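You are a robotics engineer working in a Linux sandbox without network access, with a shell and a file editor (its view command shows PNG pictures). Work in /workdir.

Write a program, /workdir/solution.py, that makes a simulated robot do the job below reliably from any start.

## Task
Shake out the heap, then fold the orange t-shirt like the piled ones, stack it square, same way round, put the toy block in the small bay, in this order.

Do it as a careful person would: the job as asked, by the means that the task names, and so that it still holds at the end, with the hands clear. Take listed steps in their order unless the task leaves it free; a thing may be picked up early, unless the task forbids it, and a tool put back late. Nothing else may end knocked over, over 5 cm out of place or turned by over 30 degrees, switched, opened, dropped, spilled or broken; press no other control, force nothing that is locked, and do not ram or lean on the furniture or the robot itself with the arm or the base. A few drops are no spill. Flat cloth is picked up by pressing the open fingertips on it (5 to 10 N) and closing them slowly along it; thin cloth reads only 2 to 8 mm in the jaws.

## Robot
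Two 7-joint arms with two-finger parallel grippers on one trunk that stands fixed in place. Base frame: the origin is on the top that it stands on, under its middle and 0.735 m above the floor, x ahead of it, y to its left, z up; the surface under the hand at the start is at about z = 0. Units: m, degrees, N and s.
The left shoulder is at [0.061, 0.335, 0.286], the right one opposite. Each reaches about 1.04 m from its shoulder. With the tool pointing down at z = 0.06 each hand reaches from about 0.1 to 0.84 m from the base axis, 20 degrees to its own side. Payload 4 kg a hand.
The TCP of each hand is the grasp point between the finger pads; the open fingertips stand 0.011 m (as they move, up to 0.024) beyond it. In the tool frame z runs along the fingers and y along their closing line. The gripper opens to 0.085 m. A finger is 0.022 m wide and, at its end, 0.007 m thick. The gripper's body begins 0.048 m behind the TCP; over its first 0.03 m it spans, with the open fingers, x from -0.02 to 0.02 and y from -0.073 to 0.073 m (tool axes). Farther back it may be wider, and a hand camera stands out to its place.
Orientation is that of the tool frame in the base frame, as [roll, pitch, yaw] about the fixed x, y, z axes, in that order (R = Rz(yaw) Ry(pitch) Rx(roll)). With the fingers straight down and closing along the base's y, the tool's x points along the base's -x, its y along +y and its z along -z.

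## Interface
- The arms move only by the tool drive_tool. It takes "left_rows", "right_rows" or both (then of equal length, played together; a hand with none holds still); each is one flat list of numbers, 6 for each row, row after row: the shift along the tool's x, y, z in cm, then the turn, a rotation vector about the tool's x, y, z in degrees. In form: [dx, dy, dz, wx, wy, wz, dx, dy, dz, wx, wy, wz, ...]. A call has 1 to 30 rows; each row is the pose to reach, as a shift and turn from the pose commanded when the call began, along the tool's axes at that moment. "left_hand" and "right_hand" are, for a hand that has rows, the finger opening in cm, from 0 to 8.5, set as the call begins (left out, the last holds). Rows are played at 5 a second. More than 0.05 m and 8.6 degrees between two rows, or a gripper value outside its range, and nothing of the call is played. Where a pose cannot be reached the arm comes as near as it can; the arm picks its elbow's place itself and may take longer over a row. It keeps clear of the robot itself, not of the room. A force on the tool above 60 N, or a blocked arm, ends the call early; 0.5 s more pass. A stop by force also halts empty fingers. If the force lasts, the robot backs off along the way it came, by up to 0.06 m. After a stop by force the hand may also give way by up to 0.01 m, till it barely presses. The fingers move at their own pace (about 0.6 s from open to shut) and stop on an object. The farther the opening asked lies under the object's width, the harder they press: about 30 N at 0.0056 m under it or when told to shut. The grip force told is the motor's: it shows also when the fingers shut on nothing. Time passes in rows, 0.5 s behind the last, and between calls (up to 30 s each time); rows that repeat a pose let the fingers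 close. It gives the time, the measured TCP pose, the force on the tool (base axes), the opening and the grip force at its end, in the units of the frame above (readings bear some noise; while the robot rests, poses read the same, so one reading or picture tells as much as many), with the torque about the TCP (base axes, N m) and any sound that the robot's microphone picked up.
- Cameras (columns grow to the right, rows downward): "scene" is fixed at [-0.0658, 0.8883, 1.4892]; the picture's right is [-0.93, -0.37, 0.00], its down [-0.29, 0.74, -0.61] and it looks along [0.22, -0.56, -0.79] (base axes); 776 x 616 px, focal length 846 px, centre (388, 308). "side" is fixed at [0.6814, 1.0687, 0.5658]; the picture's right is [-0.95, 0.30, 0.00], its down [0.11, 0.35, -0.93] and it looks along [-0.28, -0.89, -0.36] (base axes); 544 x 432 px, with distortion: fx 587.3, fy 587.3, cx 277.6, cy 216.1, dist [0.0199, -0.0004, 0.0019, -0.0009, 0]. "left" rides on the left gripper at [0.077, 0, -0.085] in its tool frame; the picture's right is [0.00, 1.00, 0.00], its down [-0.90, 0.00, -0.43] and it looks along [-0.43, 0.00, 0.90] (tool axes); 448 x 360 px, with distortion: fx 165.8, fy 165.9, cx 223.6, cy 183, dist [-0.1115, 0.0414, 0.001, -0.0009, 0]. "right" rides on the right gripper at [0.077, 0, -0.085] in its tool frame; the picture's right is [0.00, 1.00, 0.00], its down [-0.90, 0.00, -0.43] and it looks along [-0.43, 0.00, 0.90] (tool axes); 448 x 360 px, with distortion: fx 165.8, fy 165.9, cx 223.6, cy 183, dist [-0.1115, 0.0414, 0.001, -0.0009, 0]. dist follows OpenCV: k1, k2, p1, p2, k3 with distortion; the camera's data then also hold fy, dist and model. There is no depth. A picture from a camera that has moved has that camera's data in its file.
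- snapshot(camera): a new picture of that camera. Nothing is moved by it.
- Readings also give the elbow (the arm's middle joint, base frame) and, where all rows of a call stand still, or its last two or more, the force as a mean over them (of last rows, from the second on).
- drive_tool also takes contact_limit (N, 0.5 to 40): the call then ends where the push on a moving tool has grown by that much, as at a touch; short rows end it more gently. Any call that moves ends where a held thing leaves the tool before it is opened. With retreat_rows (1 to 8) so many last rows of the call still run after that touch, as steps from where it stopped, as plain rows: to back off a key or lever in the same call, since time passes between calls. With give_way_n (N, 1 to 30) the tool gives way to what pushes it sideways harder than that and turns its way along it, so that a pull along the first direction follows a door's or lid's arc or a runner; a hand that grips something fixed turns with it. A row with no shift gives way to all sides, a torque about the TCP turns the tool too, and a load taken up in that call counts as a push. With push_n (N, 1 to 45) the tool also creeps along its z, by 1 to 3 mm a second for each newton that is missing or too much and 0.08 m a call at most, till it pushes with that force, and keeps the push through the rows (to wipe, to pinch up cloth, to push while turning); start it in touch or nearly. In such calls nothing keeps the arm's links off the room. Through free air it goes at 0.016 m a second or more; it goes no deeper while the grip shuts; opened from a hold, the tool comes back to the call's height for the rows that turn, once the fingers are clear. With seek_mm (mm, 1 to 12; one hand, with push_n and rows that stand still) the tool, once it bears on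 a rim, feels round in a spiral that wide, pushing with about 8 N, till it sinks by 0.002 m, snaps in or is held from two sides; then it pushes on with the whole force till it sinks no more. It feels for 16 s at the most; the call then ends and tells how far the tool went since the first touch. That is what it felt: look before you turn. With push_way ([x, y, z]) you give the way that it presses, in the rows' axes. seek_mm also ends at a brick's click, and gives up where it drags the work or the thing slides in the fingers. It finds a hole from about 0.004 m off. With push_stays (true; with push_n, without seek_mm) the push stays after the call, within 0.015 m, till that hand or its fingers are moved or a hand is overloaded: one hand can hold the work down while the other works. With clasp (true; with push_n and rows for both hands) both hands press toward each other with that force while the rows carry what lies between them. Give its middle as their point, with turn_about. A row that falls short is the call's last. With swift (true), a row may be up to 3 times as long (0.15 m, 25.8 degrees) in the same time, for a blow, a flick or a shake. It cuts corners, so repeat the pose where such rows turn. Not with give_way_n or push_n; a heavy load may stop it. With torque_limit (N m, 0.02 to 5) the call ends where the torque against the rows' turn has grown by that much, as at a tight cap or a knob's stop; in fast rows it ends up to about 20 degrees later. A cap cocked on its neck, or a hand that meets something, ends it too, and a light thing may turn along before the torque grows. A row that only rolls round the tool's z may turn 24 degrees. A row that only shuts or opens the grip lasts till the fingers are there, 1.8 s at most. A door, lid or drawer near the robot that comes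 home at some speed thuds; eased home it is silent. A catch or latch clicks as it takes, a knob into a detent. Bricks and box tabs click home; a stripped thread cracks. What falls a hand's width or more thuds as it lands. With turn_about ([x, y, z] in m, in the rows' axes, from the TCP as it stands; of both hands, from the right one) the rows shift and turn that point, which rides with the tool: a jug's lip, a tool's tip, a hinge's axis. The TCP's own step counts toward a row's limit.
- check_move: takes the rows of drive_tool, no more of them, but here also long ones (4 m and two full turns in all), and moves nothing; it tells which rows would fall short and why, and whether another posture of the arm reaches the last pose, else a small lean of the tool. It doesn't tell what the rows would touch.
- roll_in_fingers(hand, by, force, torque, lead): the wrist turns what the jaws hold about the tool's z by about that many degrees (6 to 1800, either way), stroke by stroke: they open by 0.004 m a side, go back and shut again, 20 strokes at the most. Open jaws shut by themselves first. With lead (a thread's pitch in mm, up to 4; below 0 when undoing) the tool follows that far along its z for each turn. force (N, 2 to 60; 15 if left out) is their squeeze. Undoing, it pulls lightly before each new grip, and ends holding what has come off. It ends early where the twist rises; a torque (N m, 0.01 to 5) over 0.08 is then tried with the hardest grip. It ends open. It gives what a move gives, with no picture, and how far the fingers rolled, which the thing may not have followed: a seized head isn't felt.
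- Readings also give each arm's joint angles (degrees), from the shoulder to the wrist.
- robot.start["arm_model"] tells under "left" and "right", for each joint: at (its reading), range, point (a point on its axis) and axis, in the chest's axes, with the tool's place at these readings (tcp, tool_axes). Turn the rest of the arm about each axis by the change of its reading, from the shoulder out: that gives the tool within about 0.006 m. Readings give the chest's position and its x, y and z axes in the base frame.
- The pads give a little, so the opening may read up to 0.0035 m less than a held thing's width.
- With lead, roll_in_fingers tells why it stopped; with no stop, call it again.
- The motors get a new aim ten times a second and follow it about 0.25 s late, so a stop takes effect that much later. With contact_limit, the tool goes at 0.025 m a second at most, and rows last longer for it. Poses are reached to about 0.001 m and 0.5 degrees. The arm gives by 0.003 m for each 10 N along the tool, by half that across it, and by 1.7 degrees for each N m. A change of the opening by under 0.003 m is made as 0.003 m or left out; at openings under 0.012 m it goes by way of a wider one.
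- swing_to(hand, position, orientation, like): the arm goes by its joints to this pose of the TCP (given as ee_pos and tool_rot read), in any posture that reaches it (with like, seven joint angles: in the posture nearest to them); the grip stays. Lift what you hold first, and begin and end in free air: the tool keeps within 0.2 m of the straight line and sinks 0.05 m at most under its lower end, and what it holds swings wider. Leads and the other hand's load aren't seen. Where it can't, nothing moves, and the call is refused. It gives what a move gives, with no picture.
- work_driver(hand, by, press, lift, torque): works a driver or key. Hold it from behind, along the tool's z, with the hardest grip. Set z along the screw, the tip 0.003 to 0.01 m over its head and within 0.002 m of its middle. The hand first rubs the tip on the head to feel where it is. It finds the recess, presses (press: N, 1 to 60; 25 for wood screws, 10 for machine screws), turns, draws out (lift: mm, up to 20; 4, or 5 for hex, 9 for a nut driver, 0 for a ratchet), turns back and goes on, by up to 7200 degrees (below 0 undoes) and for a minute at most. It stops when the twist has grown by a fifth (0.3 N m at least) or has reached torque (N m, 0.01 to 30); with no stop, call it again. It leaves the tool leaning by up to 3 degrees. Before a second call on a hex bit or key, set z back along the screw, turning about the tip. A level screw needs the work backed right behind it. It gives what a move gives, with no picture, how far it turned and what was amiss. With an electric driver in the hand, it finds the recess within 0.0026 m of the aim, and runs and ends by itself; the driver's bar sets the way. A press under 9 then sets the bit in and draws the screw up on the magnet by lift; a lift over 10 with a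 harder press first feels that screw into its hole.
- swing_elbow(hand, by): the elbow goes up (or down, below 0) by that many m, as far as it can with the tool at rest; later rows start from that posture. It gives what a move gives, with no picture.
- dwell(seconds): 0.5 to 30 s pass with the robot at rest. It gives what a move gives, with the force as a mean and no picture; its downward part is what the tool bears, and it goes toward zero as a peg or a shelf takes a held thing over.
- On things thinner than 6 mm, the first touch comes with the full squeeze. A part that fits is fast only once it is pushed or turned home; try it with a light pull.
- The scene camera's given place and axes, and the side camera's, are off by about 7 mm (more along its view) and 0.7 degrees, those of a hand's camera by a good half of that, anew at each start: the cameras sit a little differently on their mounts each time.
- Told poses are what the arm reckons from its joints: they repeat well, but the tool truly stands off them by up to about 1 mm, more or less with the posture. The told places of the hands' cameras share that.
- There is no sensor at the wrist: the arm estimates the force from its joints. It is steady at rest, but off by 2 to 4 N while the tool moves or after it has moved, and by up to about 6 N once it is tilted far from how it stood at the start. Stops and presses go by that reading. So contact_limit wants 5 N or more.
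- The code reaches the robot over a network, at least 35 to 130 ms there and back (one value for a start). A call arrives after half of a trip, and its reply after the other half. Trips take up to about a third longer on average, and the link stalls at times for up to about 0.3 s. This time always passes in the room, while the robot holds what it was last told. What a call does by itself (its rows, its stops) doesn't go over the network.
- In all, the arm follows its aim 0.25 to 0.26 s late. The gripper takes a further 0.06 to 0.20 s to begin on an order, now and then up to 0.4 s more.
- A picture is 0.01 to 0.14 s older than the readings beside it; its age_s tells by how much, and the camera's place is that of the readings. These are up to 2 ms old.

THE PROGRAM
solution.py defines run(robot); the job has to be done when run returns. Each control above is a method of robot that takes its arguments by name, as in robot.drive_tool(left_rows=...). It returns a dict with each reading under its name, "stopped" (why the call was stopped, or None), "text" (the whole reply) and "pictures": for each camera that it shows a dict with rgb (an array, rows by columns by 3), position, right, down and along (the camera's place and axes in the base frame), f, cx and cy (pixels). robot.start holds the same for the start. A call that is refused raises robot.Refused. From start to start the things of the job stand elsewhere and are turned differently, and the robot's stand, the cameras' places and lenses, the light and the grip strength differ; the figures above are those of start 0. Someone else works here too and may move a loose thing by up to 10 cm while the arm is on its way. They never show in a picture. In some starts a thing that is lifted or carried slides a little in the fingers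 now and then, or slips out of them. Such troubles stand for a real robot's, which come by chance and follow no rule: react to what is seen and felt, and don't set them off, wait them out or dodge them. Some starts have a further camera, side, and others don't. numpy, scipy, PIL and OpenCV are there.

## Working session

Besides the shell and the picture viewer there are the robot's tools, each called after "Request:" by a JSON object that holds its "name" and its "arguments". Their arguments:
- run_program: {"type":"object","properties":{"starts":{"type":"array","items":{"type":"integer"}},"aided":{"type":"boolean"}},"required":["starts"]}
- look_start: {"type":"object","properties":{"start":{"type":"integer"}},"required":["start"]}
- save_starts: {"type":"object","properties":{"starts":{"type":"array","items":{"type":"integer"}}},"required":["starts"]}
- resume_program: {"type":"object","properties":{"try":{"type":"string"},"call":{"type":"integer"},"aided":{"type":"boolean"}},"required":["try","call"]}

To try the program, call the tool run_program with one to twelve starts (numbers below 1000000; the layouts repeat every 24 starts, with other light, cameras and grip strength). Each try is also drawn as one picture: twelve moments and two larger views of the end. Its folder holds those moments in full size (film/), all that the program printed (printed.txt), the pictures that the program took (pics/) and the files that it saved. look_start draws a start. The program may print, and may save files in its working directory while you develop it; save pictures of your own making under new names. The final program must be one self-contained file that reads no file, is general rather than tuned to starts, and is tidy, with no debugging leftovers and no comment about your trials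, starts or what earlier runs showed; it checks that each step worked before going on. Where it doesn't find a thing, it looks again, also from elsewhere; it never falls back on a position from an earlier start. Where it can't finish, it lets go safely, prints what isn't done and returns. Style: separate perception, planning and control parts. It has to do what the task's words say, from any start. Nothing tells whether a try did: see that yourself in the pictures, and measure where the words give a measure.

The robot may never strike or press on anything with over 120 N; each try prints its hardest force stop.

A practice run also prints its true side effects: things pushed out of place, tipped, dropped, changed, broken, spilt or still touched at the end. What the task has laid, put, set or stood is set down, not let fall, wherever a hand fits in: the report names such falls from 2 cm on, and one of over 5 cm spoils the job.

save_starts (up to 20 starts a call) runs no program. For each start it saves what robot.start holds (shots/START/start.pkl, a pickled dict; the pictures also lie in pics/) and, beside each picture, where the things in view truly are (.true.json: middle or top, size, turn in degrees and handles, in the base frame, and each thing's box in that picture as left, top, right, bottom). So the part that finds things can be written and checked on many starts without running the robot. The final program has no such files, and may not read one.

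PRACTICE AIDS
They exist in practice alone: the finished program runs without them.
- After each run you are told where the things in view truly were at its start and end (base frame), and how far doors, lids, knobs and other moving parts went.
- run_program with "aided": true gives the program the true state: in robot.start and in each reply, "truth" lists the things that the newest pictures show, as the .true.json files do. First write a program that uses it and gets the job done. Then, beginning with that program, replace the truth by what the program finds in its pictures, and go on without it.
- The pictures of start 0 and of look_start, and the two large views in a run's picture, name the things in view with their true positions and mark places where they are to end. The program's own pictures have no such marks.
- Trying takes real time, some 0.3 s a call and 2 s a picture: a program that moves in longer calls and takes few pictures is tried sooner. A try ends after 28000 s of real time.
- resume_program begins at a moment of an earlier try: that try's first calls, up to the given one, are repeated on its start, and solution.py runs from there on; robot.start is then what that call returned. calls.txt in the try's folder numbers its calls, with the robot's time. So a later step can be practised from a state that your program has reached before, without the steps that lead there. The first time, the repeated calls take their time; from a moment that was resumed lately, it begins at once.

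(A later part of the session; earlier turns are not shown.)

```bash
cd /workdir && ls && wc -l src/* && cat build.sh && cat src/a_head.py && cat src/b_see.py
```

```text
build.sh
exp
out
pics
runs
shots
solution.py
src
src_009
start0
tools
   67 src/a_head.py
  325 src/b_see.py
  411 src/c_plan.py
  158 src/d_ctl.py
  201 src/e_job.py
 1162 total
#!/bin/bash
cd /workdir; cat src/a_head.py src/b_see.py src/c_plan.py src/d_ctl.py src/e_job.py "$@" > solution.py
"""Shake out a t-shirt, fold it, stack it on the pile and put the toy block away.

Parts: geometry, perception (pictures -> places), planning (places -> hand paths),
control (paths -> robot calls) and the job itself. Units are m and degrees.
"""
import contextlib
import itertools
import math
from collections import namedtuple

import cv2
import numpy as np
from scipy.spatial.transform import Rotation

HANDS = ("left", "right")
SIDE = {"left": 1, "right": -1}


class Setback(Exception):
    """A step did not work."""


# ---------------------------------------------------------------- geometry

def unit(heading):
    return np.array([math.cos(math.radians(heading)), math.sin(math.radians(heading))])


def heading_of(vector):
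    return math.degrees(math.atan2(vector[1], vector[0]))


def wrap(angle):
    return (angle + 180) % 360 - 180


class Frame:
    """A place on the table with a heading: 'ahead' runs along it, 'left' across it."""

    def __init__(self, origin, heading):
        self.origin, self.heading = np.array(origin[:2], float), heading
        self.axes = np.array([unit(heading), unit(heading + 90)])

    def at(self, ahead, left=0.0):
        return self.origin + ahead * self.axes[0] + left * self.axes[1]

    def local(self, points):
        return (np.asarray(points)[..., :2] - self.origin) @ self.axes.T


class Box(Frame):
    """A rectangle about its middle, 'length' along the heading."""

    def __init__(self, origin, heading, length, width):
        super().__init__(origin, heading)
        self.length, self.width = length, width

    def corners(self):
        return np.array([self.at(a * self.length / 2, b * self.width / 2)
                         for a, b in ((1, 1), (1, -1), (-1, -1), (-1, 1))])

    def facing(self, heading):
        """The same rectangle, described from the side nearest to this heading."""
        quarters = round(wrap(heading - self.heading) / 90)
        size = (self.width, self.length) if quarters % 2 else (self.length, self.width)
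        return Box(self.origin, wrap(self.heading + 90 * quarters), *size)


# -------------------------------------------------------------- perception

# Colours as ranges of log(red/green) and log(green/blue), with the table top as white.
ORANGE = ((0.36, 1.4), (0.36, 1.4))
TEAL = ((-0.9, -0.36), (-0.06, 0.14))
TRAY_WOOD = ((0.04, 0.24), (0.13, 0.45))
BLOCK_WOOD = ((0.14, 0.75), (0.14, 0.45))
TABLE_GREY = ((-0.07, 0.07), (-0.08, 0.09))
PACKETS = (((0.6, 1.4), (-0.1, 0.25)), ((0.03, 0.27), (0.58, 1.3)),
           ((-0.8, -0.35), (0.2, 0.45)), ((-0.6, -0.25), (-0.5, -0.25)))
LETTER_RED = 0.29

PILE_TOP, TRAY_RIM, BLOCK_SIZE, PACKET_MIDDLE = 0.047, 0.018, 0.04, 0.03


class View:
    """One picture, balanced to the table's white, to be read at points of the base frame."""

    def __init__(self, picture, opening=None):
        self.camera, self.on_hand = picture, opening is not None
        self.position = np.array(picture["position"], float)
        image = cv2.GaussianBlur(picture["rgb"].astype(np.float32), (0, 0), 0.7) + 4
        self.clear = np.ones(image.shape[:2], np.float32)
        if opening is not None:
            row, column = np.indices(self.clear.shape)
            below = row - picture["cy"] - 5
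            self.clear[(below > 0) & (abs(column - picture["cx"]) < 22 + 700 * opening + 1.25 * below)] = 0
        pixels = image[self.clear > 0][::7]
        light = pixels.mean(1)
        pale = (np.ptp(pixels, axis=1) < 0.3 * pixels.max(1)) & (light > np.percentile(light, 45))
        self.image = image / np.median(pixels[pale] if pale.any() else pixels, axis=0)

    def project(self, points):
        camera, ray = self.camera, points - self.position
        depth = np.maximum(ray @ camera["along"], 1e-3)
        x, y = ray @ camera["right"] / depth, ray @ camera["down"] / depth
        k1, k2, p1, p2, k3 = camera.get("dist", np.zeros(5))
        r2 = np.minimum(x * x + y * y, 25)
        gain = 1 + r2 * (k1 + r2 * (k2 + r2 * k3))
        x, y = (x * gain + 2 * p1 * x * y + p2 * (r2 + 2 * x * x),
                y * gain + 2 * p2 * x * y + p1 * (r2 + 2 * y * y))
        return (np.clip(camera["cx"] + camera["f"] * x, -9, 9999).astype(np.float32),
                np.clip(camera["cy"] + camera.get("fy", camera["f"]) * y, -9, 9999).astype(np.float32))


class Grid:
    """Square cells over a box on the table; rows run ahead and columns to the left."""

    def __init__(self, box, cell):
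        self.box, self.cell = box, cell
        ahead, left = np.meshgrid(np.arange(-box.length / 2, box.length / 2, cell),
                                  np.arange(-box.width / 2, box.width / 2, cell), indexing="ij")
        self.points = box.origin + np.dstack([ahead, left]) @ box.axes

    def index(self, points):
        cells = (self.box.local(points) + (self.box.length / 2, self.box.width / 2)) / self.cell
        cells = np.clip(np.rint(cells).astype(int), 0, np.array(self.points.shape[:2]) - 1)
        return cells[..., 0], cells[..., 1]

    def disc(self, radius):
        size = 2 * round(radius / self.cell) + 1
        return cv2.getStructuringElement(cv2.MORPH_ELLIPSE, (size, size))

    def morph(self, mask, operation, radius):
        return cv2.morphologyEx(mask.astype(np.uint8), operation, self.disc(radius)) > 0

    def blobs(self, mask, smallest, largest=10.0):
        """The connected parts of a mask with an area in this range, the largest first."""
        count, labels, stats, _ = cv2.connectedComponentsWithStats(mask.astype(np.uint8))
        areas = stats[:, cv2.CC_STAT_AREA] * self.cell ** 2
        return [labels == k for k in sorted(range(1, count), key=lambda k: -areas[k])
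                if smallest <= areas[k] <= largest]

    def outline(self, mask):
        contours, _ = cv2.findContours(mask.astype(np.uint8), cv2.RETR_EXTERNAL, cv2.CHAIN_APPROX_NONE)
        cells = max(contours, key=len)[:, 0]
        return self.points[cells[:, 1], cells[:, 0]]


class Plan:
    """What a view shows of a level plane, seen from straight above."""

    def __init__(self, view, grid, height):
        u, v = view.project(np.dstack([grid.points, np.full(grid.points.shape[:2], height)]))
        self.seen = cv2.remap(view.clear, u, v, cv2.INTER_LINEAR) > 0.99
        colour = np.log(cv2.remap(view.image, u, v, cv2.INTER_LINEAR, borderValue=(1, 1, 1)))
        self.red, self.yellow = colour[..., 0] - colour[..., 1], colour[..., 1] - colour[..., 2]
        self.light = np.exp(colour.max(2))

    def coloured(self, colour):
        (red_low, red_high), (yellow_low, yellow_high) = colour
        return ((self.red > red_low) & (self.red < red_high)
                & (self.yellow > yellow_low) & (self.yellow < yellow_high) & (self.light > 0.1))

    def bare(self):
        return self.coloured(TABLE_GREY) & (self.light > 0.42)


TABLE_GRID = Grid(Box((0.45, 0), 0, 1.2, 1.9), 0.004)


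def agreed(plans, masks):
    """The cells that are set in every plan that sees them: tall things lose their smear."""
    seen = np.any([plan.seen for plan in plans], axis=0)
    return seen & np.all([mask | ~plan.seen for plan, mask in zip(plans, masks)], axis=0)


def bounding_box(points):
    middle, size, angle = cv2.minAreaRect(points.astype(np.float32))
    return Box(middle, angle, *size)


def edge(points, frame, start, end):
    """The line (offset, slope) that bounds the points ahead of the frame, over a stretch across it."""
    ahead, left = frame.local(points).T
    stations = np.linspace(start, end, 13)
    near = [ahead[abs(left - station) < 0.004] for station in stations]
    if sum(len(part) > 0 for part in near) < 7:
        raise Setback("an edge is not in sight")
    across, reach = np.array([(station, part.max()) for station, part in zip(stations, near) if len(part)]).T
    first, second = np.triu_indices(len(across), 3)
    slope = np.median((reach[second] - reach[first]) / (across[second] - across[first]))
    return np.median(reach - slope * across), slope


def fitted_box(points, heading):
    """The rectangle through the middle stretches of an outline's four sides."""
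    box = bounding_box(points).facing(heading)
    for _ in range(2):
        spans = (0.36 * box.width, 0.36 * box.length) * 2
        sides = [edge(points, Frame(box.origin, box.heading + 90 * k), -span, span) for k, span in enumerate(spans)]
        (front, left, back, right), slopes = np.array(sides).T
        turn = math.degrees(math.atan(np.average(slopes, weights=np.square(spans))))
        box = Box(box.at((front - back) / 2, (left - right) / 2), box.heading - turn, front + back, left + right)
    return box


def find_back_wall(views):
    """The row of packets along the back wall, as a frame that faces the wall."""
    spots = []
    for view in views:
        plan = Plan(view, TABLE_GRID, PACKET_MIDDLE)
        for colour in PACKETS:
            mask = TABLE_GRID.morph(plan.coloured(colour) & (plan.light > 0.3), cv2.MORPH_OPEN, 0.008)
            spots += [TABLE_GRID.points[blob].mean(0) for blob in TABLE_GRID.blobs(mask, 0.0009, 0.009)]
    spots = np.array([spot for spot in spots if spot[0] > 0.25])
    best = spots[:0]
    for one, other in itertools.combinations(spots, 2):
        if np.linalg.norm(one - other) > 0.15:
            row = spots[abs(Frame(one, heading_of(other - one)).local(spots)[:, 1]) < 0.02]
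            best = max(best, row, key=len)
    if len(best) < 3:
        return None
    normal = np.linalg.svd(best - best.mean(0))[2][1]
    return Frame(best.mean(0), heading_of(normal * np.sign(normal @ best.mean(0))))


def spot(views, colour):
    """Roughly where the cloth of this colour is, even if it is partly hidden."""
    spots = [TABLE_GRID.points[blob].mean(0) for view in views
             for blob in TABLE_GRID.blobs(Plan(view, TABLE_GRID, 0.04).coloured(colour), 0.008)[:1]]
    return np.median(spots, axis=0) if spots else None


def find_cloth(views, grid, height):
    """The cells that the orange shirt covers."""
    plans = [Plan(view, grid, height) for view in views]
    mask = grid.morph(agreed(plans, [plan.coloured(ORANGE) for plan in plans]), cv2.MORPH_CLOSE, 0.004)
    blobs = grid.blobs(mask, 0.012)
    return blobs[0] if blobs else None


def collar_strength(view, box, height):
    """How much seam shows in the middle of the box's front end."""
    grid = Grid(Box(box.at(box.length / 2 - 0.045), box.heading, 0.05, 0.09), 0.002)
    light = np.log(Plan(view, grid, height).light)
    return np.abs(cv2.GaussianBlur(light, (0, 0), 1) - cv2.GaussianBlur(light, (0, 0), 4)).mean()


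def find_pile(view):
    """The top shirt of the pile, heading for its collar, if the view shows all of it."""
    plan = Plan(view, TABLE_GRID, PILE_TOP)
    for blob in TABLE_GRID.blobs(plan.coloured(TEAL) & plan.seen, 0.02, 0.07):
        rim = TABLE_GRID.morph(blob, cv2.MORPH_DILATE, 0.036) & ~blob
        if plan.seen[rim].all() and plan.coloured(TRAY_WOOD)[rim].mean() > 0.2:
            grid = Grid(Box(TABLE_GRID.points[blob].mean(0), 0, 0.4, 0.4), 0.002)
            points = grid.outline(grid.blobs(Plan(view, grid, PILE_TOP - 0.008).coloured(TEAL), 0)[0])
            rough = bounding_box(points)
            pile = fitted_box(points, rough.heading + (0 if rough.length > rough.width else 90))
            return max(pile, pile.facing(pile.heading + 180), key=lambda box: collar_strength(view, box, PILE_TOP))
    return None


def find_tray(view, pile):
    """The tray that the pile lies in, heading for its small bay."""
    grid = Grid(Box(pile.origin, pile.heading, 0.56, 0.4), 0.002)
    plan = Plan(view, grid, TRAY_RIM)
    mask = grid.morph(plan.coloured(TRAY_WOOD) | plan.coloured(TEAL) | plan.coloured(ORANGE), cv2.MORPH_CLOSE, 0.012)
    blobs = grid.blobs(grid.morph(mask, cv2.MORPH_OPEN, 0.01), 0.05)
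    if not blobs:
        raise Setback("the tray is not in sight")
    tray = fitted_box(grid.outline(blobs[0]), pile.heading)
    return tray.facing(heading_of(tray.origin - pile.origin))


def find_block(views, wall):
    """The toy block on the bare table, from the view that looks down on it most steeply."""
    found = []
    for view in views:
        plan = Plan(view, TABLE_GRID, BLOCK_SIZE)
        mask = TABLE_GRID.morph(plan.coloured(BLOCK_WOOD) & plan.seen, cv2.MORPH_OPEN, 0.008)
        for blob in TABLE_GRID.blobs(mask, 0.0009, 0.005):
            middle = TABLE_GRID.points[blob].mean(0)
            rim = TABLE_GRID.morph(blob, cv2.MORPH_DILATE, 0.03) & ~TABLE_GRID.morph(blob, cv2.MORPH_DILATE, 0.012)
            lettered = np.percentile(plan.red[blob], 90) > LETTER_RED
            if lettered and plan.bare()[rim].mean() > 0.55 and wall.local(middle)[0] < -0.08:
                offset = view.position[:2] - middle
                found.append((np.linalg.norm(offset) / view.position[2], view, middle))
    if not found:
        return None
    _, view, middle = min(found, key=lambda item: item[0])
    grid = Grid(Box(middle, 0, 0.14, 0.14), 0.001)
    top, foot = (Plan(view, grid, height) for height in (BLOCK_SIZE, 0.004))
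    mask = grid.morph(top.coloured(BLOCK_WOOD) & (foot.coloured(BLOCK_WOOD) | ~foot.seen), cv2.MORPH_CLOSE, 0.003)
    blobs = grid.blobs(grid.morph(mask, cv2.MORPH_OPEN, 0.003), 0.0005)
    return bounding_box(grid.outline(blobs[0])) if blobs else None


def block_is_in(view, bay):
    grid = Grid(Box(bay.origin, bay.heading, 0.044, 0.21), 0.002)
    plan = Plan(view, grid, BLOCK_SIZE)
    return ((plan.red > LETTER_RED) & plan.seen).sum() * grid.cell ** 2 > 0.00025


def free_room(views, cloth, solids):
    """For each cell of the table, how far it is to the nearest thing that is not the shirt."""
    plans = [Plan(view, TABLE_GRID, 0.0) for view in views]
    taken = agreed(plans, [~plan.bare() & ~plan.coloured(ORANGE) for plan in plans])
    taken &= ~TABLE_GRID.morph(cloth, cv2.MORPH_DILATE, 0.03)
    taken = TABLE_GRID.morph(taken, cv2.MORPH_OPEN, 0.008)
    for box in solids:
        taken |= (abs(box.local(TABLE_GRID.points)) < (box.length / 2, box.width / 2)).all(2)
    return cv2.distanceTransform((~taken).astype(np.uint8), cv2.DIST_L2, 5) * TABLE_GRID.cell


def cloth_outline(views, near, height):
    grid = Grid(Box(near, 0, 0.84, 0.84), 0.002)
    mask = find_cloth(views, grid, height)
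    if mask is None:
        raise Setback("the shirt is not in sight")
    return grid.outline(mask)


def tip_of(outline, near, heading):
    """The point of an outline, near a place, that sticks out farthest along a heading."""
    points = outline[np.linalg.norm(outline - near, axis=1) < 0.03]
    if not len(points):
        raise Setback("a sleeve is not where it was")
    reach = points @ unit(heading)
    return points[reach > reach.max() - 0.003].mean(0)


def find_sleeves(views, near, heading):
    """The two corners that stick out of the heap farthest from each other, each seen from its own side."""
    hull = cv2.convexHull(cloth_outline(views.values(), near, 0.005).astype(np.float32))[:, 0]
    spans = np.linalg.norm(hull[:, None] - hull, axis=2)
    left = max(np.unravel_index(spans.argmax(), spans.shape), key=lambda k: hull[k] @ unit(heading + 90))
    far = hull[spans[left] > spans.max() - 0.015]
    across = heading_of(hull[left] - far.mean(0))
    corners = {"left": (hull[left], across), "right": (far[(far @ unit(across + 90)).argmax()], across + 153)}
    return {hand: tip_of(cloth_outline([views[hand]], near, 0.003), *corners[hand]) for hand in HANDS}


def flap_edge(view, crease, left):
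    """Where the shoulder seam of a flap that lies folded over a crease shows as a dark line, if it does."""
    grid = Grid(Box(crease.at(0.09, left), crease.heading, 0.2, 0.07), 0.001)
    light = np.log(Plan(view, grid, 0.005).light)
    dark = np.clip(cv2.GaussianBlur(light, (0, 0), 6) - cv2.GaussianBlur(light, (0, 0), 1.2), -0.06, 0.06)
    depth, slope, across = np.meshgrid(np.arange(0.055, 0.13, 0.001), np.arange(0.15, 0.75, 0.05),
                                       np.linspace(-0.03, 0.03, 31), indexing="ij")
    lines = crease.origin + np.stack([depth - slope * across * np.sign(left), left + across], -1) @ crease.axes
    darkness = dark[grid.index(lines)].mean(2).max(1)
    return crease.at(depth[darkness.argmax(), 0, 0], left) if darkness.max() > 0.03 else None


def end_of(outline, box, end, left):
    """How far an outline reaches towards one end of a box, at a place across it."""
    ahead, across = box.local(outline).T
    near = ahead[abs(across - left) < 0.008] * end
    if not len(near):
        raise Setback("the shirt is out of shape")
    return near.max()


class Spread:
    """A shirt that lies spread out. Its frame stands mid-hem and heads from the collar to the hem."""

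    def __init__(self, outline, heading):
        reach = Frame((0, 0), heading).local(outline)
        lower = reach[reach[:, 0] > reach[:, 0].max() - 0.15, 1]
        frame = Frame(Frame((0, 0), heading).at(reach[:, 0].max(), (lower.min() + lower.max()) / 2), heading)
        for _ in range(3):
            hem, hem_slope = edge(outline, frame, -0.11, 0.11)
            left, left_slope = edge(outline, Frame(frame.origin, frame.heading + 90), 0.04, 0.16)
            right, right_slope = edge(outline, Frame(frame.origin, frame.heading - 90), -0.16, -0.04)
            left, right = left + 0.1 * left_slope, right - 0.1 * right_slope
            turn = math.degrees(math.atan((2 * hem_slope + left_slope + right_slope) / 4))
            frame = Frame(frame.at(hem, (left - right) / 2), frame.heading - turn)
        self.frame, self.width = frame, left + right
        self.local = frame.local(outline)
        back, slope = edge(outline, Frame(frame.origin, frame.heading + 180), -0.11, 0.11)
        self.length = back
        self.top = Frame(frame.at(-back), frame.heading - math.degrees(math.atan(slope)))

    def side(self, sign, ahead):
        """How far the outline reaches to one side at this place along the shirt."""
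        near = self.local[abs(self.local[:, 0] - ahead) < 0.006, 1] * sign
        return near.max() if len(near) else self.width / 2

    def cuff(self, sign):
        """The outer end of a sleeve, in the shirt's frame."""
        reach = self.local[:, 1] * sign
        return np.array([self.local[reach > reach.max() - 0.015, 0].mean(), sign * reach.max()])
```

```bash
cd /workdir && cat src/c_plan.py
```

```text
# ---------------------------------------------------------------- planning

# A pose is (x, y, z, heading, lean x, lean y): the lowest point of the shut fingertips, the side
# that the hand's camera is on, and how far the fingers point off the vertical in x and y.
SHOULDER = {"left": np.array([0.061, 0.335, 0.286]), "right": np.array([0.061, -0.335, 0.286])}
UPPER_ARM, FOREARM, WRIST_TO_TIP, TCP_TO_TIP = 0.4208, 0.3143, 0.3335, 0.024
HAND_BALLS = np.array([(0, 0, -0.03, 0.018), (0, 0, -0.105, 0.05), (0, 0, -0.165, 0.045), (0, 0, -0.225, 0.045),
                       (0, 0, -0.28, 0.047), (0.085, 0, -0.122, 0.028), (0.06, 0, -0.185, 0.04),
                       (0, 0, -WRIST_TO_TIP, 0.058)])
RADII = np.r_[HAND_BALLS[:, 3], 0.045, 0.045, 0.045, 0.06, 0.047, 0.047, 0.047, 0.047]
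STAND_BALLS = np.array([(0, 0, 0.03, 0.06), (0, 0.04, 0.08, 0.05), (0, -0.04, 0.08, 0.05)]
                       + [(0, 0, z, 0.035) for z in np.arange(0.15, 0.8, 0.07)]
                       + [(0.061, y, z, 0.05) for y in (0.335, -0.335) for z in (0.05, 0.13, 0.21, 0.29)])
SHELF_DEPTH, SHELF_UNDERSIDE, BLOCK_GRIP, BAY_FLOOR, BAY_INSET = 0.185, 0.42, 0.016, 0.005, 0.041
LEANS = np.array(list(itertools.product(range(-60, 61, 10), repeat=2)), float)
LEANS = LEANS[np.linalg.norm(LEANS, axis=1) <= 66]

Way = namedtuple("Way", "place z heading lean firm", defaults=((0, 0), (0, 0)))
Way.__doc__ = "A pose to pass, the lean it would like, and how firm that wish is across and along the closing line."
Beat = namedtuple("Beat", "ways grip pace", defaults=(None, 0.045))
Beat.__doc__ = "A way for each hand, the finger opening set as it begins, and the length of a row."
SWIFT, FEEL, PRESS = 0.14, 0.008, -0.002
LEVEL, RIGID = (0, 40), (200, 200)


def tool_axes(poses):
    flat = poses.reshape(-1, 6)
    yaw = np.radians(flat[:, 3])
    upright = np.zeros((len(flat), 3, 3))
    upright[:, 0, 0], upright[:, 1, 0] = np.cos(yaw), np.sin(yaw)
    upright[:, 0, 1], upright[:, 1, 1], upright[:, 2, 2] = np.sin(yaw), -np.cos(yaw), -1
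    lean = Rotation.from_rotvec(np.c_[flat[:, 5], -flat[:, 4], np.zeros(len(flat))], degrees=True)
    return (lean.as_matrix() @ upright).reshape(poses.shape[:-1] + (3, 3))


def fingertip(poses, axes):
    lift = 0.011 * abs(axes[..., 2, 0]) + 0.004 * abs(axes[..., 2, 1])
    return poses[..., :3] + lift[..., None] * (0, 0, 1)


def normalised(vectors):
    return vectors / np.maximum(np.linalg.norm(vectors, axis=-1, keepdims=True), 1e-9)


def gaps(balls, radii, others, other_radii):
    """The least distance between two sets of balls."""
    squares = ((balls ** 2).sum(-1)[..., :, None] + (others ** 2).sum(-1)[..., None, :]
               - 2 * balls @ np.swapaxes(others, -1, -2))
    return (np.sqrt(np.maximum(squares, 0)) - (radii[:, None] + other_radii)).min((-1, -2))


def penalty(shortfall):
    return (np.maximum(shortfall, 0) / 0.005) ** 2


class Room:
    """What the arms keep clear of: the back wall with its shelf, the side wall, the stand and loose things."""

    def __init__(self, wall, reached):
        self.wall, self.things = wall, {}
        self.side_wall = wall.local(SHOULDER["right"])[1] - 0.09
        self.widen(reached, 0.1)

    def widen(self, points, spare):
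        """The side wall is at least this far beyond things that stand in the room."""
        self.side_wall = min(self.side_wall, self.wall.local(points)[..., 1].min() - spare)

    def note(self, name, box, height):
        """Fill a thing of this height with balls."""
        counts = [max(1, round(size / 0.06)) for size in (box.length, box.width)]
        self.things[name] = [(*box.at((i + 0.5) / counts[0] * box.length - box.length / 2,
                                      (k + 0.5) / counts[1] * box.width - box.width / 2), height - 0.028, 0.035)
                             for i in range(counts[0]) for k in range(counts[1])]

    def posture(self, hand, poses):
        """The balls that fill the arm in these poses, elbow up, and how hard each pose is to take."""
        axes = tool_axes(poses)
        grip = fingertip(poses, axes)[..., None, :] + HAND_BALLS[:, :3] @ np.swapaxes(axes, -1, -2)
        shoulder, wrist = SHOULDER[hand], grip[..., -1, :]
        span = np.linalg.norm(wrist - shoulder, axis=-1)
        toward = normalised(wrist - shoulder)
        held = np.clip(span, 0.243, UPPER_ARM + FOREARM - 1e-3)[..., None]
        along = (UPPER_ARM ** 2 - FOREARM ** 2 + held ** 2) / (2 * held)
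        across = normalised(np.cross((0, 0, 1), toward))
        elbow = shoulder + along * toward + np.sqrt(UPPER_ARM ** 2 - along ** 2) * np.cross(toward, across)
        links = [wrist + (elbow - wrist) * t for t in (0.25, 0.5, 0.75, 1)]
        links += [elbow + (shoulder - elbow) * t for t in (0.2, 0.4, 0.6, 0.8)]
        balls = np.concatenate([grip, np.stack(links, -2)], -2).astype(np.float32)

        forearm = normalised(wrist - elbow)
        bend = np.degrees(np.arccos(np.clip((forearm * axes[..., 2]).sum(-1), -1, 1)))
        hinge = np.cross(forearm, axes[..., 2])
        hinge = hinge * np.sign((hinge * across).sum(-1))[..., None] + 0.1 * across
        roll = np.degrees(np.arctan2(abs((hinge * axes[..., 0]).sum(-1)), -(hinge * axes[..., 1]).sum(-1)))
        bearing = np.degrees(np.arctan2(toward[..., 1], toward[..., 0]))
        overhead = ((elbow - shoulder) * np.cross(across, (0, 0, 1))).sum(-1)
        strain = (penalty(span - 0.712) + penalty(0.275 - span) + penalty((bend - 108) / 500)
                  + penalty((roll - 155) / 700) + penalty((abs(poses[..., 3] - bearing) - 155) / 1500)
                  + penalty((0.05 - overhead) / 15))

        ahead, left = np.moveaxis(self.wall.local(balls), -1, 0)
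        height = balls[..., 2]
        shelf = np.hypot(np.maximum(-SHELF_DEPTH - ahead, 0), np.maximum(SHELF_UNDERSIDE - height, 0))
        strain += 2 * penalty((0.015 + RADII - shelf).max(-1)) + penalty((ahead + RADII + 0.035).max(-1))
        strain += 2 * penalty((self.side_wall + RADII - left).max(-1))
        strain += penalty((0.015 + RADII - height)[..., 1:].max(-1))
        fixed = np.vstack([STAND_BALLS, *self.things.values()]).astype(np.float32)
        count = len(HAND_BALLS)
        return balls, strain + penalty(0.012 - gaps(balls[..., :count, :], RADII[:count], fixed[:, :3], fixed[:, 3]))


def cheapest_chain(costs, leans):
    """One lean for each way, so that their costs and the changes between them add up to the least."""
    total, back = costs[0], []
    for before, after, cost in zip(leans, leans[1:], costs[1:]):
        change = (before ** 2).sum(1)[:, None] + (after ** 2).sum(1) - 2 * before @ after.T
        steps = total[:, None] + change / 22 ** 2
        back.append(steps.argmin(0))
        total = steps.min(0) + cost
    chain = [total.argmin()]
    for choice in reversed(back):
        chain.append(choice[chain[-1]])
    return np.array(chain[::-1]), total.min()


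def choose_leans(room, ways, start=None):
    """Poses for both hands' lists of ways, with their cost and the worst strain on the way."""
    poses, balls, strain, wish = {}, {}, {}, {}
    for hand in HANDS:
        wanted = np.array([(*way.place, way.z, way.heading, *way.lean) for way in ways[hand]])
        poses[hand] = np.repeat(wanted[:, None], len(LEANS), 1)
        poses[hand][..., 4:] += LEANS @ np.array([Frame((0, 0), way.heading).axes for way in ways[hand]])
        balls[hand], strain[hand] = room.posture(hand, poses[hand])
        wish[hand] = (LEANS ** 2).sum(1) / 35 ** 2 + np.array([way.firm for way in ways[hand]]) @ (LEANS.T / 10) ** 2
        if start:
            wish[hand][0] += ((poses[hand][0, :, 4:] - start[hand][4:]) ** 2).sum(1) / 22 ** 2
    every, radii, results = np.arange(len(ways["left"])), RADII.astype(np.float32), []
    for first, second in (HANDS, HANDS[::-1]):
        chain = {first: cheapest_chain(strain[first] + wish[first], poses[first][..., 4:])[0]}
        own = {}
        for hand, other in ((second, first), (first, second), (second, first)):
            near = penalty(0.02 - gaps(balls[hand], radii, balls[other][every, chain[other]][:, None], radii))
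            chain[hand], total = cheapest_chain(strain[hand] + wish[hand] + near, poses[hand][..., 4:])
            meeting = near[every, chain[hand]]
            own[hand] = total - meeting.sum()
        worst = (meeting + sum(strain[hand][every, chain[hand]] for hand in HANDS)).max()
        results.append((sum(own.values()) + meeting.sum(), worst,
                        {hand: poses[hand][every, chain[hand]] for hand in HANDS}))
        if meeting.sum() == 0:
            break
    return min(results, key=lambda result: result[0])


def subdivided(beats, start):
    """The beats, cut so short that the arms are clear between them if they are clear at each."""
    last = {hand: Way(pose[:2], pose[2], pose[3], pose[4:]) for hand, pose in start.items()}
    for beat in beats:
        ways = {**last, **beat.ways}
        ends = {hand: [np.r_[way.place, way.z, way.heading, way.lean] for way in (last[hand], ways[hand])]
                for hand in HANDS}
        length = max(max(np.linalg.norm((b - a)[:3]) / 0.09, abs(b - a)[3] / 40) for a, b in ends.values())
        count = 1 if beat.pace == SWIFT else max(1, math.ceil(length))
        for k in range(1, count):
            between = {hand: a + (b - a) * k / count for hand, (a, b) in ends.items()}
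            yield Beat({hand: Way(p[:2], p[2], p[3], p[4:], min(last[hand].firm, ways[hand].firm))
                        for hand, p in between.items()}, beat.grip if k == 1 else None, beat.pace)
        yield Beat(ways, beat.grip if count == 1 else None, beat.pace)
        last = ways


def plan_motion(room, choices, start):
    """Of several lists of beats, the easiest one, with a pose in the place of each way."""
    results = []
    for rank, beats in enumerate(choices):
        beats = list(subdivided(beats, start))
        cost, worst, poses = choose_leans(room, {hand: [beat.ways[hand] for beat in beats] for hand in HANDS}, start)
        motion = [beat._replace(ways={hand: poses[hand][k] for hand in HANDS}) for k, beat in enumerate(beats)]
        results.append((cost + 2 * rank, worst, motion))
    return min(results, key=lambda result: result[0])[1:]


def both(make, grip=None, pace=0.045):
    """A beat whose ways differ only by the side, +1 for the left hand and -1 for the right."""
    return Beat({hand: make(SIDE[hand]) for hand in HANDS}, grip, pace)


def pinch(ways, opening, hover=0.07):
    """Come down on the cloth with open fingers and shut them."""
    def above(rise):
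        return {hand: way._replace(z=way.z + rise, firm=LEVEL if rise < 0.02 else (0, 0)) for hand, way in ways.items()}
    return [Beat(above(hover), opening), Beat(above(0.025)), Beat(above(0.007)), Beat(above(0)), Beat(above(0), 0)]


def overview(middle, heading):
    """Both cameras over a place, each on its own side."""
    return [[both(lambda s: Way(frame.at(0, s * 0.115), height, frame.heading + 90 * s, -8 * s * frame.axes[1]), 0.02)]
            for height in (0.33, 0.28) for frame in (Frame(middle, heading), Frame(middle, 0.4 * heading))]


def camera_over(hand, place, heading, height):
    """One camera straight above a place, with its hand to one side or the other."""
    return [[Beat({hand: Way(place - 0.077 * unit(turn), height, turn, firm=(3, 0))}, 0.02)]
            for turn in (heading + 90 * SIDE[hand], heading - 90 * SIDE[hand])]


def shake_out(corners, laid):
    """Take the heap by its sleeves, stretch and shake it, and draw it out on the table, chest down."""
    across = heading_of(corners["left"] - corners["right"]) + 2
    outward = unit(across - 47)
    ways = {"left": Way(Frame(corners["left"], across).at(-0.008, -0.015), PRESS, across - 41, -15 * outward),
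            "right": Way(Frame(corners["right"], across).at(0.007, -0.022), PRESS, across - 114, 20 * unit(across - 114))}
    beside = {hand: way._replace(place=way.place + 0.03 * SIDE[hand] * outward) for hand, way in ways.items()}
    beats = [Beat({hand: way._replace(z=0.14) for hand, way in beside.items()}),
             Beat({hand: way._replace(z=0.065) for hand, way in beside.items()})]
    beats += pinch(ways, 0.038, hover=0.045)
    beats.append(Beat({hand: way._replace(z=0.05) for hand, way in ways.items()}))
    return beats + hang_and_lay(laid)


def hang_and_lay(laid):
    frame = Frame(laid.at(-0.125, 0.03), laid.heading + 4)

    def held(ahead, z, lean, half=0.225, grip=None, pace=0.045):
        return both(lambda s: Way(frame.at(ahead, s * half), z, frame.heading + (70 if s > 0 else -90),
                                  lean * frame.axes[0]), grip, pace)
    shake = [(-0.03, 0.43), (-0.1, 0.35), (-0.03, 0.43), (-0.08, 0.36), (0.0, 0.35),
             (0.06, 0.335), (0.11, 0.32), (0.14, 0.305), (0.14, 0.305)]
    return ([held(0.0, 0.18, 15, half=0.17), held(-0.07, 0.38, 15)]
            + [held(ahead, z, 20, pace=SWIFT) for ahead, z in shake]
            + [held(-0.12, 0.036, 5), held(-0.16, 0.011, 0), held(-0.16, 0.012, 0, grip=0.04), held(-0.16, 0.013, 0),
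               held(-0.16, 0.010, 0, half=0.265), held(-0.16, 0.07, 0, half=0.265)])


def arc(start, end, z_start, z_end, rise, count=6):
    """Places and heights on a half ellipse."""
    turns = np.linspace(0, math.pi, count + 1)[1:]
    return [(start + (end - start) * (1 - math.cos(turn)) / 2,
             z_start + (z_end - z_start) * turn / math.pi + rise * math.sin(turn)) for turn in turns]


def turn_over(grips, ends, headings, press, land, rise, stroke, tilt=0, end_lean=15, opening=0.035):
    """Pinch an edge with both hands, swing it over to the ends, and stroke it flat while letting go."""
    onward = normalised(sum(ends[hand] - grips[hand] for hand in HANDS))
    beats = pinch({hand: Way(grips[hand], press, headings[hand], tilt * onward) for hand in HANDS}, opening)
    paths = {hand: arc(grips[hand], ends[hand], press + 0.006, land, rise[hand]) for hand in HANDS}
    for k, lean in enumerate(np.linspace(tilt + 5, -end_lean, 6)):
        beats.append(Beat({hand: Way(*paths[hand][k], headings[hand], lean * onward) for hand in HANDS}))
    for k, (length, lift) in enumerate(stroke):
        beats.append(Beat({hand: Way(ends[hand] + length * onward, land + lift, headings[hand], -end_lean * onward,
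                                     (0, 0.5 if lift < 0.02 else 0)) for hand in HANDS}, 0.02 if k == 0 else None, 0.03))
    return beats


SHOULDER_LENGTH, BODY_WIDTH, FOLD_WIDTH = 0.405, 0.315, 0.18
TUNE = dict(flap_half=0.11, flap_drag=0.03, flap_press=0.006, flap_in=0.006,
            flap_stroke=((0, 0), (0.002, 0), (0.03, 0.004), (0.045, 0.05)),
            side_slack=0.016, side_stroke=((0, 0), (0.002, 0), (0.03, 0.012), (0.04, 0.05)), side_lean=20,
            half_stroke=((0, 0), (0.002, 0), (0.025, 0.004), (0.04, 0.05)), half_over=0.008,
            carry_end=-1, carry_tilt=12, carry_half=0.064, carry_open=0.04, carry_bite=0.026, carry_press=0.001,
            carry_land=0.008, carry_lean=15, carry_stroke=((0, 0), (0.002, 0), (0.02, 0.008), (0.03, 0.05)))


def crosswise(heading):
    """The hands' headings with which their fingers close along a heading."""
    return [{"left": heading + left, "right": heading + right} for left, right in ((90, -90), (-90, -90), (90, 90))]


def open_collar(shirt, crease, seams):
    """Turn back the shoulders, which lie folded over the crease onto the shirt's back."""
    grips = {hand: seams[hand] - TUNE["flap_in"] * crease.axes[0] for hand in HANDS}
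    ends = {hand: shirt.at(0.012 - SHOULDER_LENGTH - TUNE["flap_drag"],
                           shirt.local(crease.at(*crease.local(grips[hand]) * (-1, 1)))[1]) for hand in HANDS}
    rise = {hand: 0.3 * np.linalg.norm(ends[hand] - grips[hand]) for hand in HANDS}
    return [turn_over(grips, ends, headings, TUNE["flap_press"], 0.005, rise, TUNE["flap_stroke"], end_lean=10, opening=0.04)
            for headings in crosswise(shirt.heading)]


def fold_side(shirt, sign, hem_reach, cuff):
    """Fold one side with its sleeve over the back; either hand may take the hem."""
    choices = []
    for order in (HANDS, HANDS[::-1]):
        edges = dict(zip(order, ((-0.022, hem_reach), (cuff[0], abs(cuff[1])))))
        grips = {hand: shirt.at(ahead, sign * (reach - 0.004)) for hand, (ahead, reach) in edges.items()}
        ends = {hand: shirt.at(ahead, sign * (FOLD_WIDTH - reach + TUNE["side_slack"]))
                for hand, (ahead, reach) in edges.items()}
        rise = {hand: 0.62 * (reach - FOLD_WIDTH / 2) for hand, (_, reach) in edges.items()}
        for turn in (0, -25, 25):
            headings = {order[0]: shirt.heading, order[1]: shirt.heading + turn}
            choices.append(turn_over(grips, ends, headings, PRESS, 0.007, rise, TUNE["side_stroke"],
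                                     end_lean=TUNE["side_lean"]))
    return choices


def fold_in_half(strip, shoulders):
    """Bring the shoulders of the strip over onto its hem."""
    grips = {hand: strip.at(shoulders[hand][0] + 0.006, shoulders[hand][1]) for hand in HANDS}
    ends = {hand: strip.at(strip.length / 2 + TUNE["half_over"] - 0.016, shoulders[hand][1]) for hand in HANDS}
    return [turn_over(grips, ends, headings, PRESS + 0.001, 0.014, dict.fromkeys(HANDS, 0.14),
                      TUNE["half_stroke"], tilt=7, end_lean=15) for headings in crosswise(strip.heading)]


def stack(packet, reaches, pile, base):
    """Take the folded shirt by one end, carry it hanging and draw it out on the pile."""
    end, bite, opening = TUNE["carry_end"], TUNE["carry_bite"], TUNE["carry_open"]
    hang = packet.length - 0.005
    land = PILE_TOP + TUNE["carry_land"]

    def beats(headings):
        def held(frame, back, z, lean, grip=None, pace=0.04, firm=(0, 0)):
            return Beat({hand: Way(frame.at(end * (reaches[hand] - bite + opening / 2 - back), SIDE[hand] * TUNE["carry_half"]),
                                   z, headings[hand] + wrap(frame.heading - packet.heading), -end * lean * frame.axes[0], firm)
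                         for hand in HANDS}, grip, pace)
        plan = pinch(held(packet, 0, base + TUNE["carry_press"], TUNE["carry_tilt"]).ways, opening)
        plan += [held(packet, 0.01, base + 0.04, 8), held(packet, 0.3 * hang, base + 0.55 * hang, 5),
                 held(packet, 0.7 * hang, base + hang, 0), held(packet, 0.7 * hang, PILE_TOP + hang + 0.04, 0),
                 held(pile, hang + 0.02, PILE_TOP + hang + 0.04, -10), held(pile, hang + 0.03, PILE_TOP + hang - 0.01, -10)]
        plan += [held(pile, back * hang, land + up * hang, TUNE["carry_lean"] * (1 - up), pace=0.03, firm=(0, 0.5 * (up < 0.2)))
                 for back, up in ((0.9, 0.8), (0.6, 0.62), (0.35, 0.38), (0.14, 0.16), (0.04, 0.04))]
        return plan + [held(pile, 0.012 - length, land + lift, TUNE["carry_lean"], 0.025 if k == 0 else None, 0.03,
                            (0, 1 if lift < 0.02 else 0)) for k, (length, lift) in enumerate(TUNE["carry_stroke"])]
    return [beats(headings) for headings in crosswise(packet.heading)]


def bearing(hand, place):
    return heading_of(place - SHOULDER[hand][:2])


def block_hold(room, hand, places):
    """The cost, lean and headings of the easiest hold on the block that suits all these places."""
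    holds = []
    for lean in (0, -12, 12, -24, 24, -36, 36):
        cost, headings = (lean / 20) ** 2, []
        for place in places:
            turns = wrap(place.heading - bearing(hand, place.origin) + np.arange(0, 360, 90))
            poses = np.array([[(*place.origin, z, heading, *lean * unit(heading)) for z in (BLOCK_GRIP, 0.08)]
                              for heading in turns + bearing(hand, place.origin)])
            costs = room.posture(hand, poses)[1].sum(1) + (turns / 120) ** 2
            cost += costs.min()
            headings.append(poses[costs.argmin(), 0, 3])
        holds.append((cost, lean, headings))
    return min(holds)


def move_block(hand, block, route, floor, lean, headings):
    """Pick the block up, carry it low along a route and set it down on a floor at its end."""
    def held(place, z, heading, grip=None, pace=0.04, firm=RIGID):
        return Beat({hand: Way(place, BLOCK_GRIP + z, heading, lean * unit(heading), firm)}, grip, pace)
    first, last = headings
    return ([held(block.origin, 0.08, first, 0.075), held(block.origin, 0.04, first),
             held(block.origin, 0, first, pace=FEEL), held(block.origin, 0, first, 0), held(block.origin, 0.025, first),
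             held(block.origin, 0.04, first, firm=(0, 0))]
            + [held(place, 0.04, last, firm=(0, 0)) for place in route]
            + [held(route[-1], 0.035, last), held(route[-1], floor - 0.002, last, pace=FEEL),
               held(route[-1], floor, last, 0.054), held(route[-1], floor + 0.001, last), held(route[-1], 0.07, last)])


def with_other_aside(room, hand, choices):
    """The same motions of one hand, after the other has gone to one of the places where it can wait."""
    other = HANDS[hand == "left"]
    across = max(room.wall.local(SHOULDER[other])[1] + 0.2 * SIDE[other], room.side_wall + 0.08)
    return [[Beat({other: Way(room.wall.at(ahead, across), 0.26, room.wall.heading)})] + beats
            for ahead in (-0.42, -0.3) for beats in choices]


def key_cost(room, choices):
    """The cost of the easiest of these motions, judged by a few of its beats."""
    costs = []
    for beats in choices:
        keys = [beat for k, beat in enumerate(beats) if k > 0 and (beat.grip is not None or k % 2 == 0)]
        costs.append(choose_leans(room, {hand: [beat.ways[hand] for beat in keys] for hand in HANDS})[0])
    return min(costs)


def choose_work_place(room, clearance):
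    """Where to lay the shirt: on bare table, and where the two arms get through every fold with ease."""
    half = BODY_WIDTH / 2
    rim = np.array([(ahead, s * left) for s in (1, -1) for ahead, left in (
        (0.02, 0), (0.02, 0.08), (0.02, half), (-0.07, half), (-0.14, half), (-0.21, half), (-0.27, 0.2),
        (-0.28, 0.25), (-0.34, 0.245), (-0.4, 0.16), (-0.44, 0.08), (-0.44, 0))])
    tracks = np.array([(ahead, left) for ahead in np.arange(-0.4, 0, 0.04) for left in (-0.12, -0.04, 0.04, 0.12)])

    def crowding(shirt):
        spare = clearance[TABLE_GRID.index(shirt.origin + np.vstack([rim, tracks]) @ shirt.axes)]
        return (np.maximum(0.05 - spare, 0) ** 2).sum() / 0.008 ** 2 + 100 * (spare == 0).sum()

    def effort(shirt):
        strip = Box(shirt.at(-0.21), shirt.heading, 0.42, FOLD_WIDTH)
        seams = {hand: shirt.at(-0.195, 0.11 * SIDE[hand]) for hand in HANDS}
        steps = [[hang_and_lay(shirt)], open_collar(shirt, Frame(shirt.at(-0.285), shirt.heading), seams),
                 fold_in_half(strip, {hand: (-0.2, 0.07 * SIDE[hand]) for hand in HANDS})]
        steps += [fold_side(shirt, sign, half, (-0.33, 0.235))[::3] for sign in (1, -1)]
        packet = Box(shirt.at(-0.13), shirt.heading, 0.21, FOLD_WIDTH)
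        steps.append([beats[:8] for beats in stack(packet, dict.fromkeys(HANDS, 0.105), packet, 0)])
        return crowding(shirt) + sum(key_cost(room, choices) for choices in steps)

    def shirt_at(place):
        return Frame(Frame(place[:2], place[2]).at(0.21), place[2])
    places = np.array(list(itertools.product(np.arange(0.28, 0.57, 0.02), np.arange(-0.2, 0.45, 0.02), range(-30, 61, 6))))
    crowded = np.array([crowding(shirt_at(place)) for place in places])
    tried = []
    for k in np.argsort(crowded + np.abs(places - (0.44, 0, 20)) @ (10, 3, 0.02)):
        if len(tried) == 30:
            break
        if all(np.linalg.norm((places[k] - place) / (0.05, 0.06, 14)) > 1 for _, place in tried):
            tried.append((effort(shirt_at(places[k])), places[k]))
    cost, place = min(tried, key=lambda item: item[0])
    for step in np.vstack([np.diag((0.02, 0.025, 6)), -np.diag((0.02, 0.025, 6))] * 2):
        cost, place = min((cost, place), (effort(shirt_at(place + step)), place + step), key=lambda item: item[0])
    return shirt_at(place)
```

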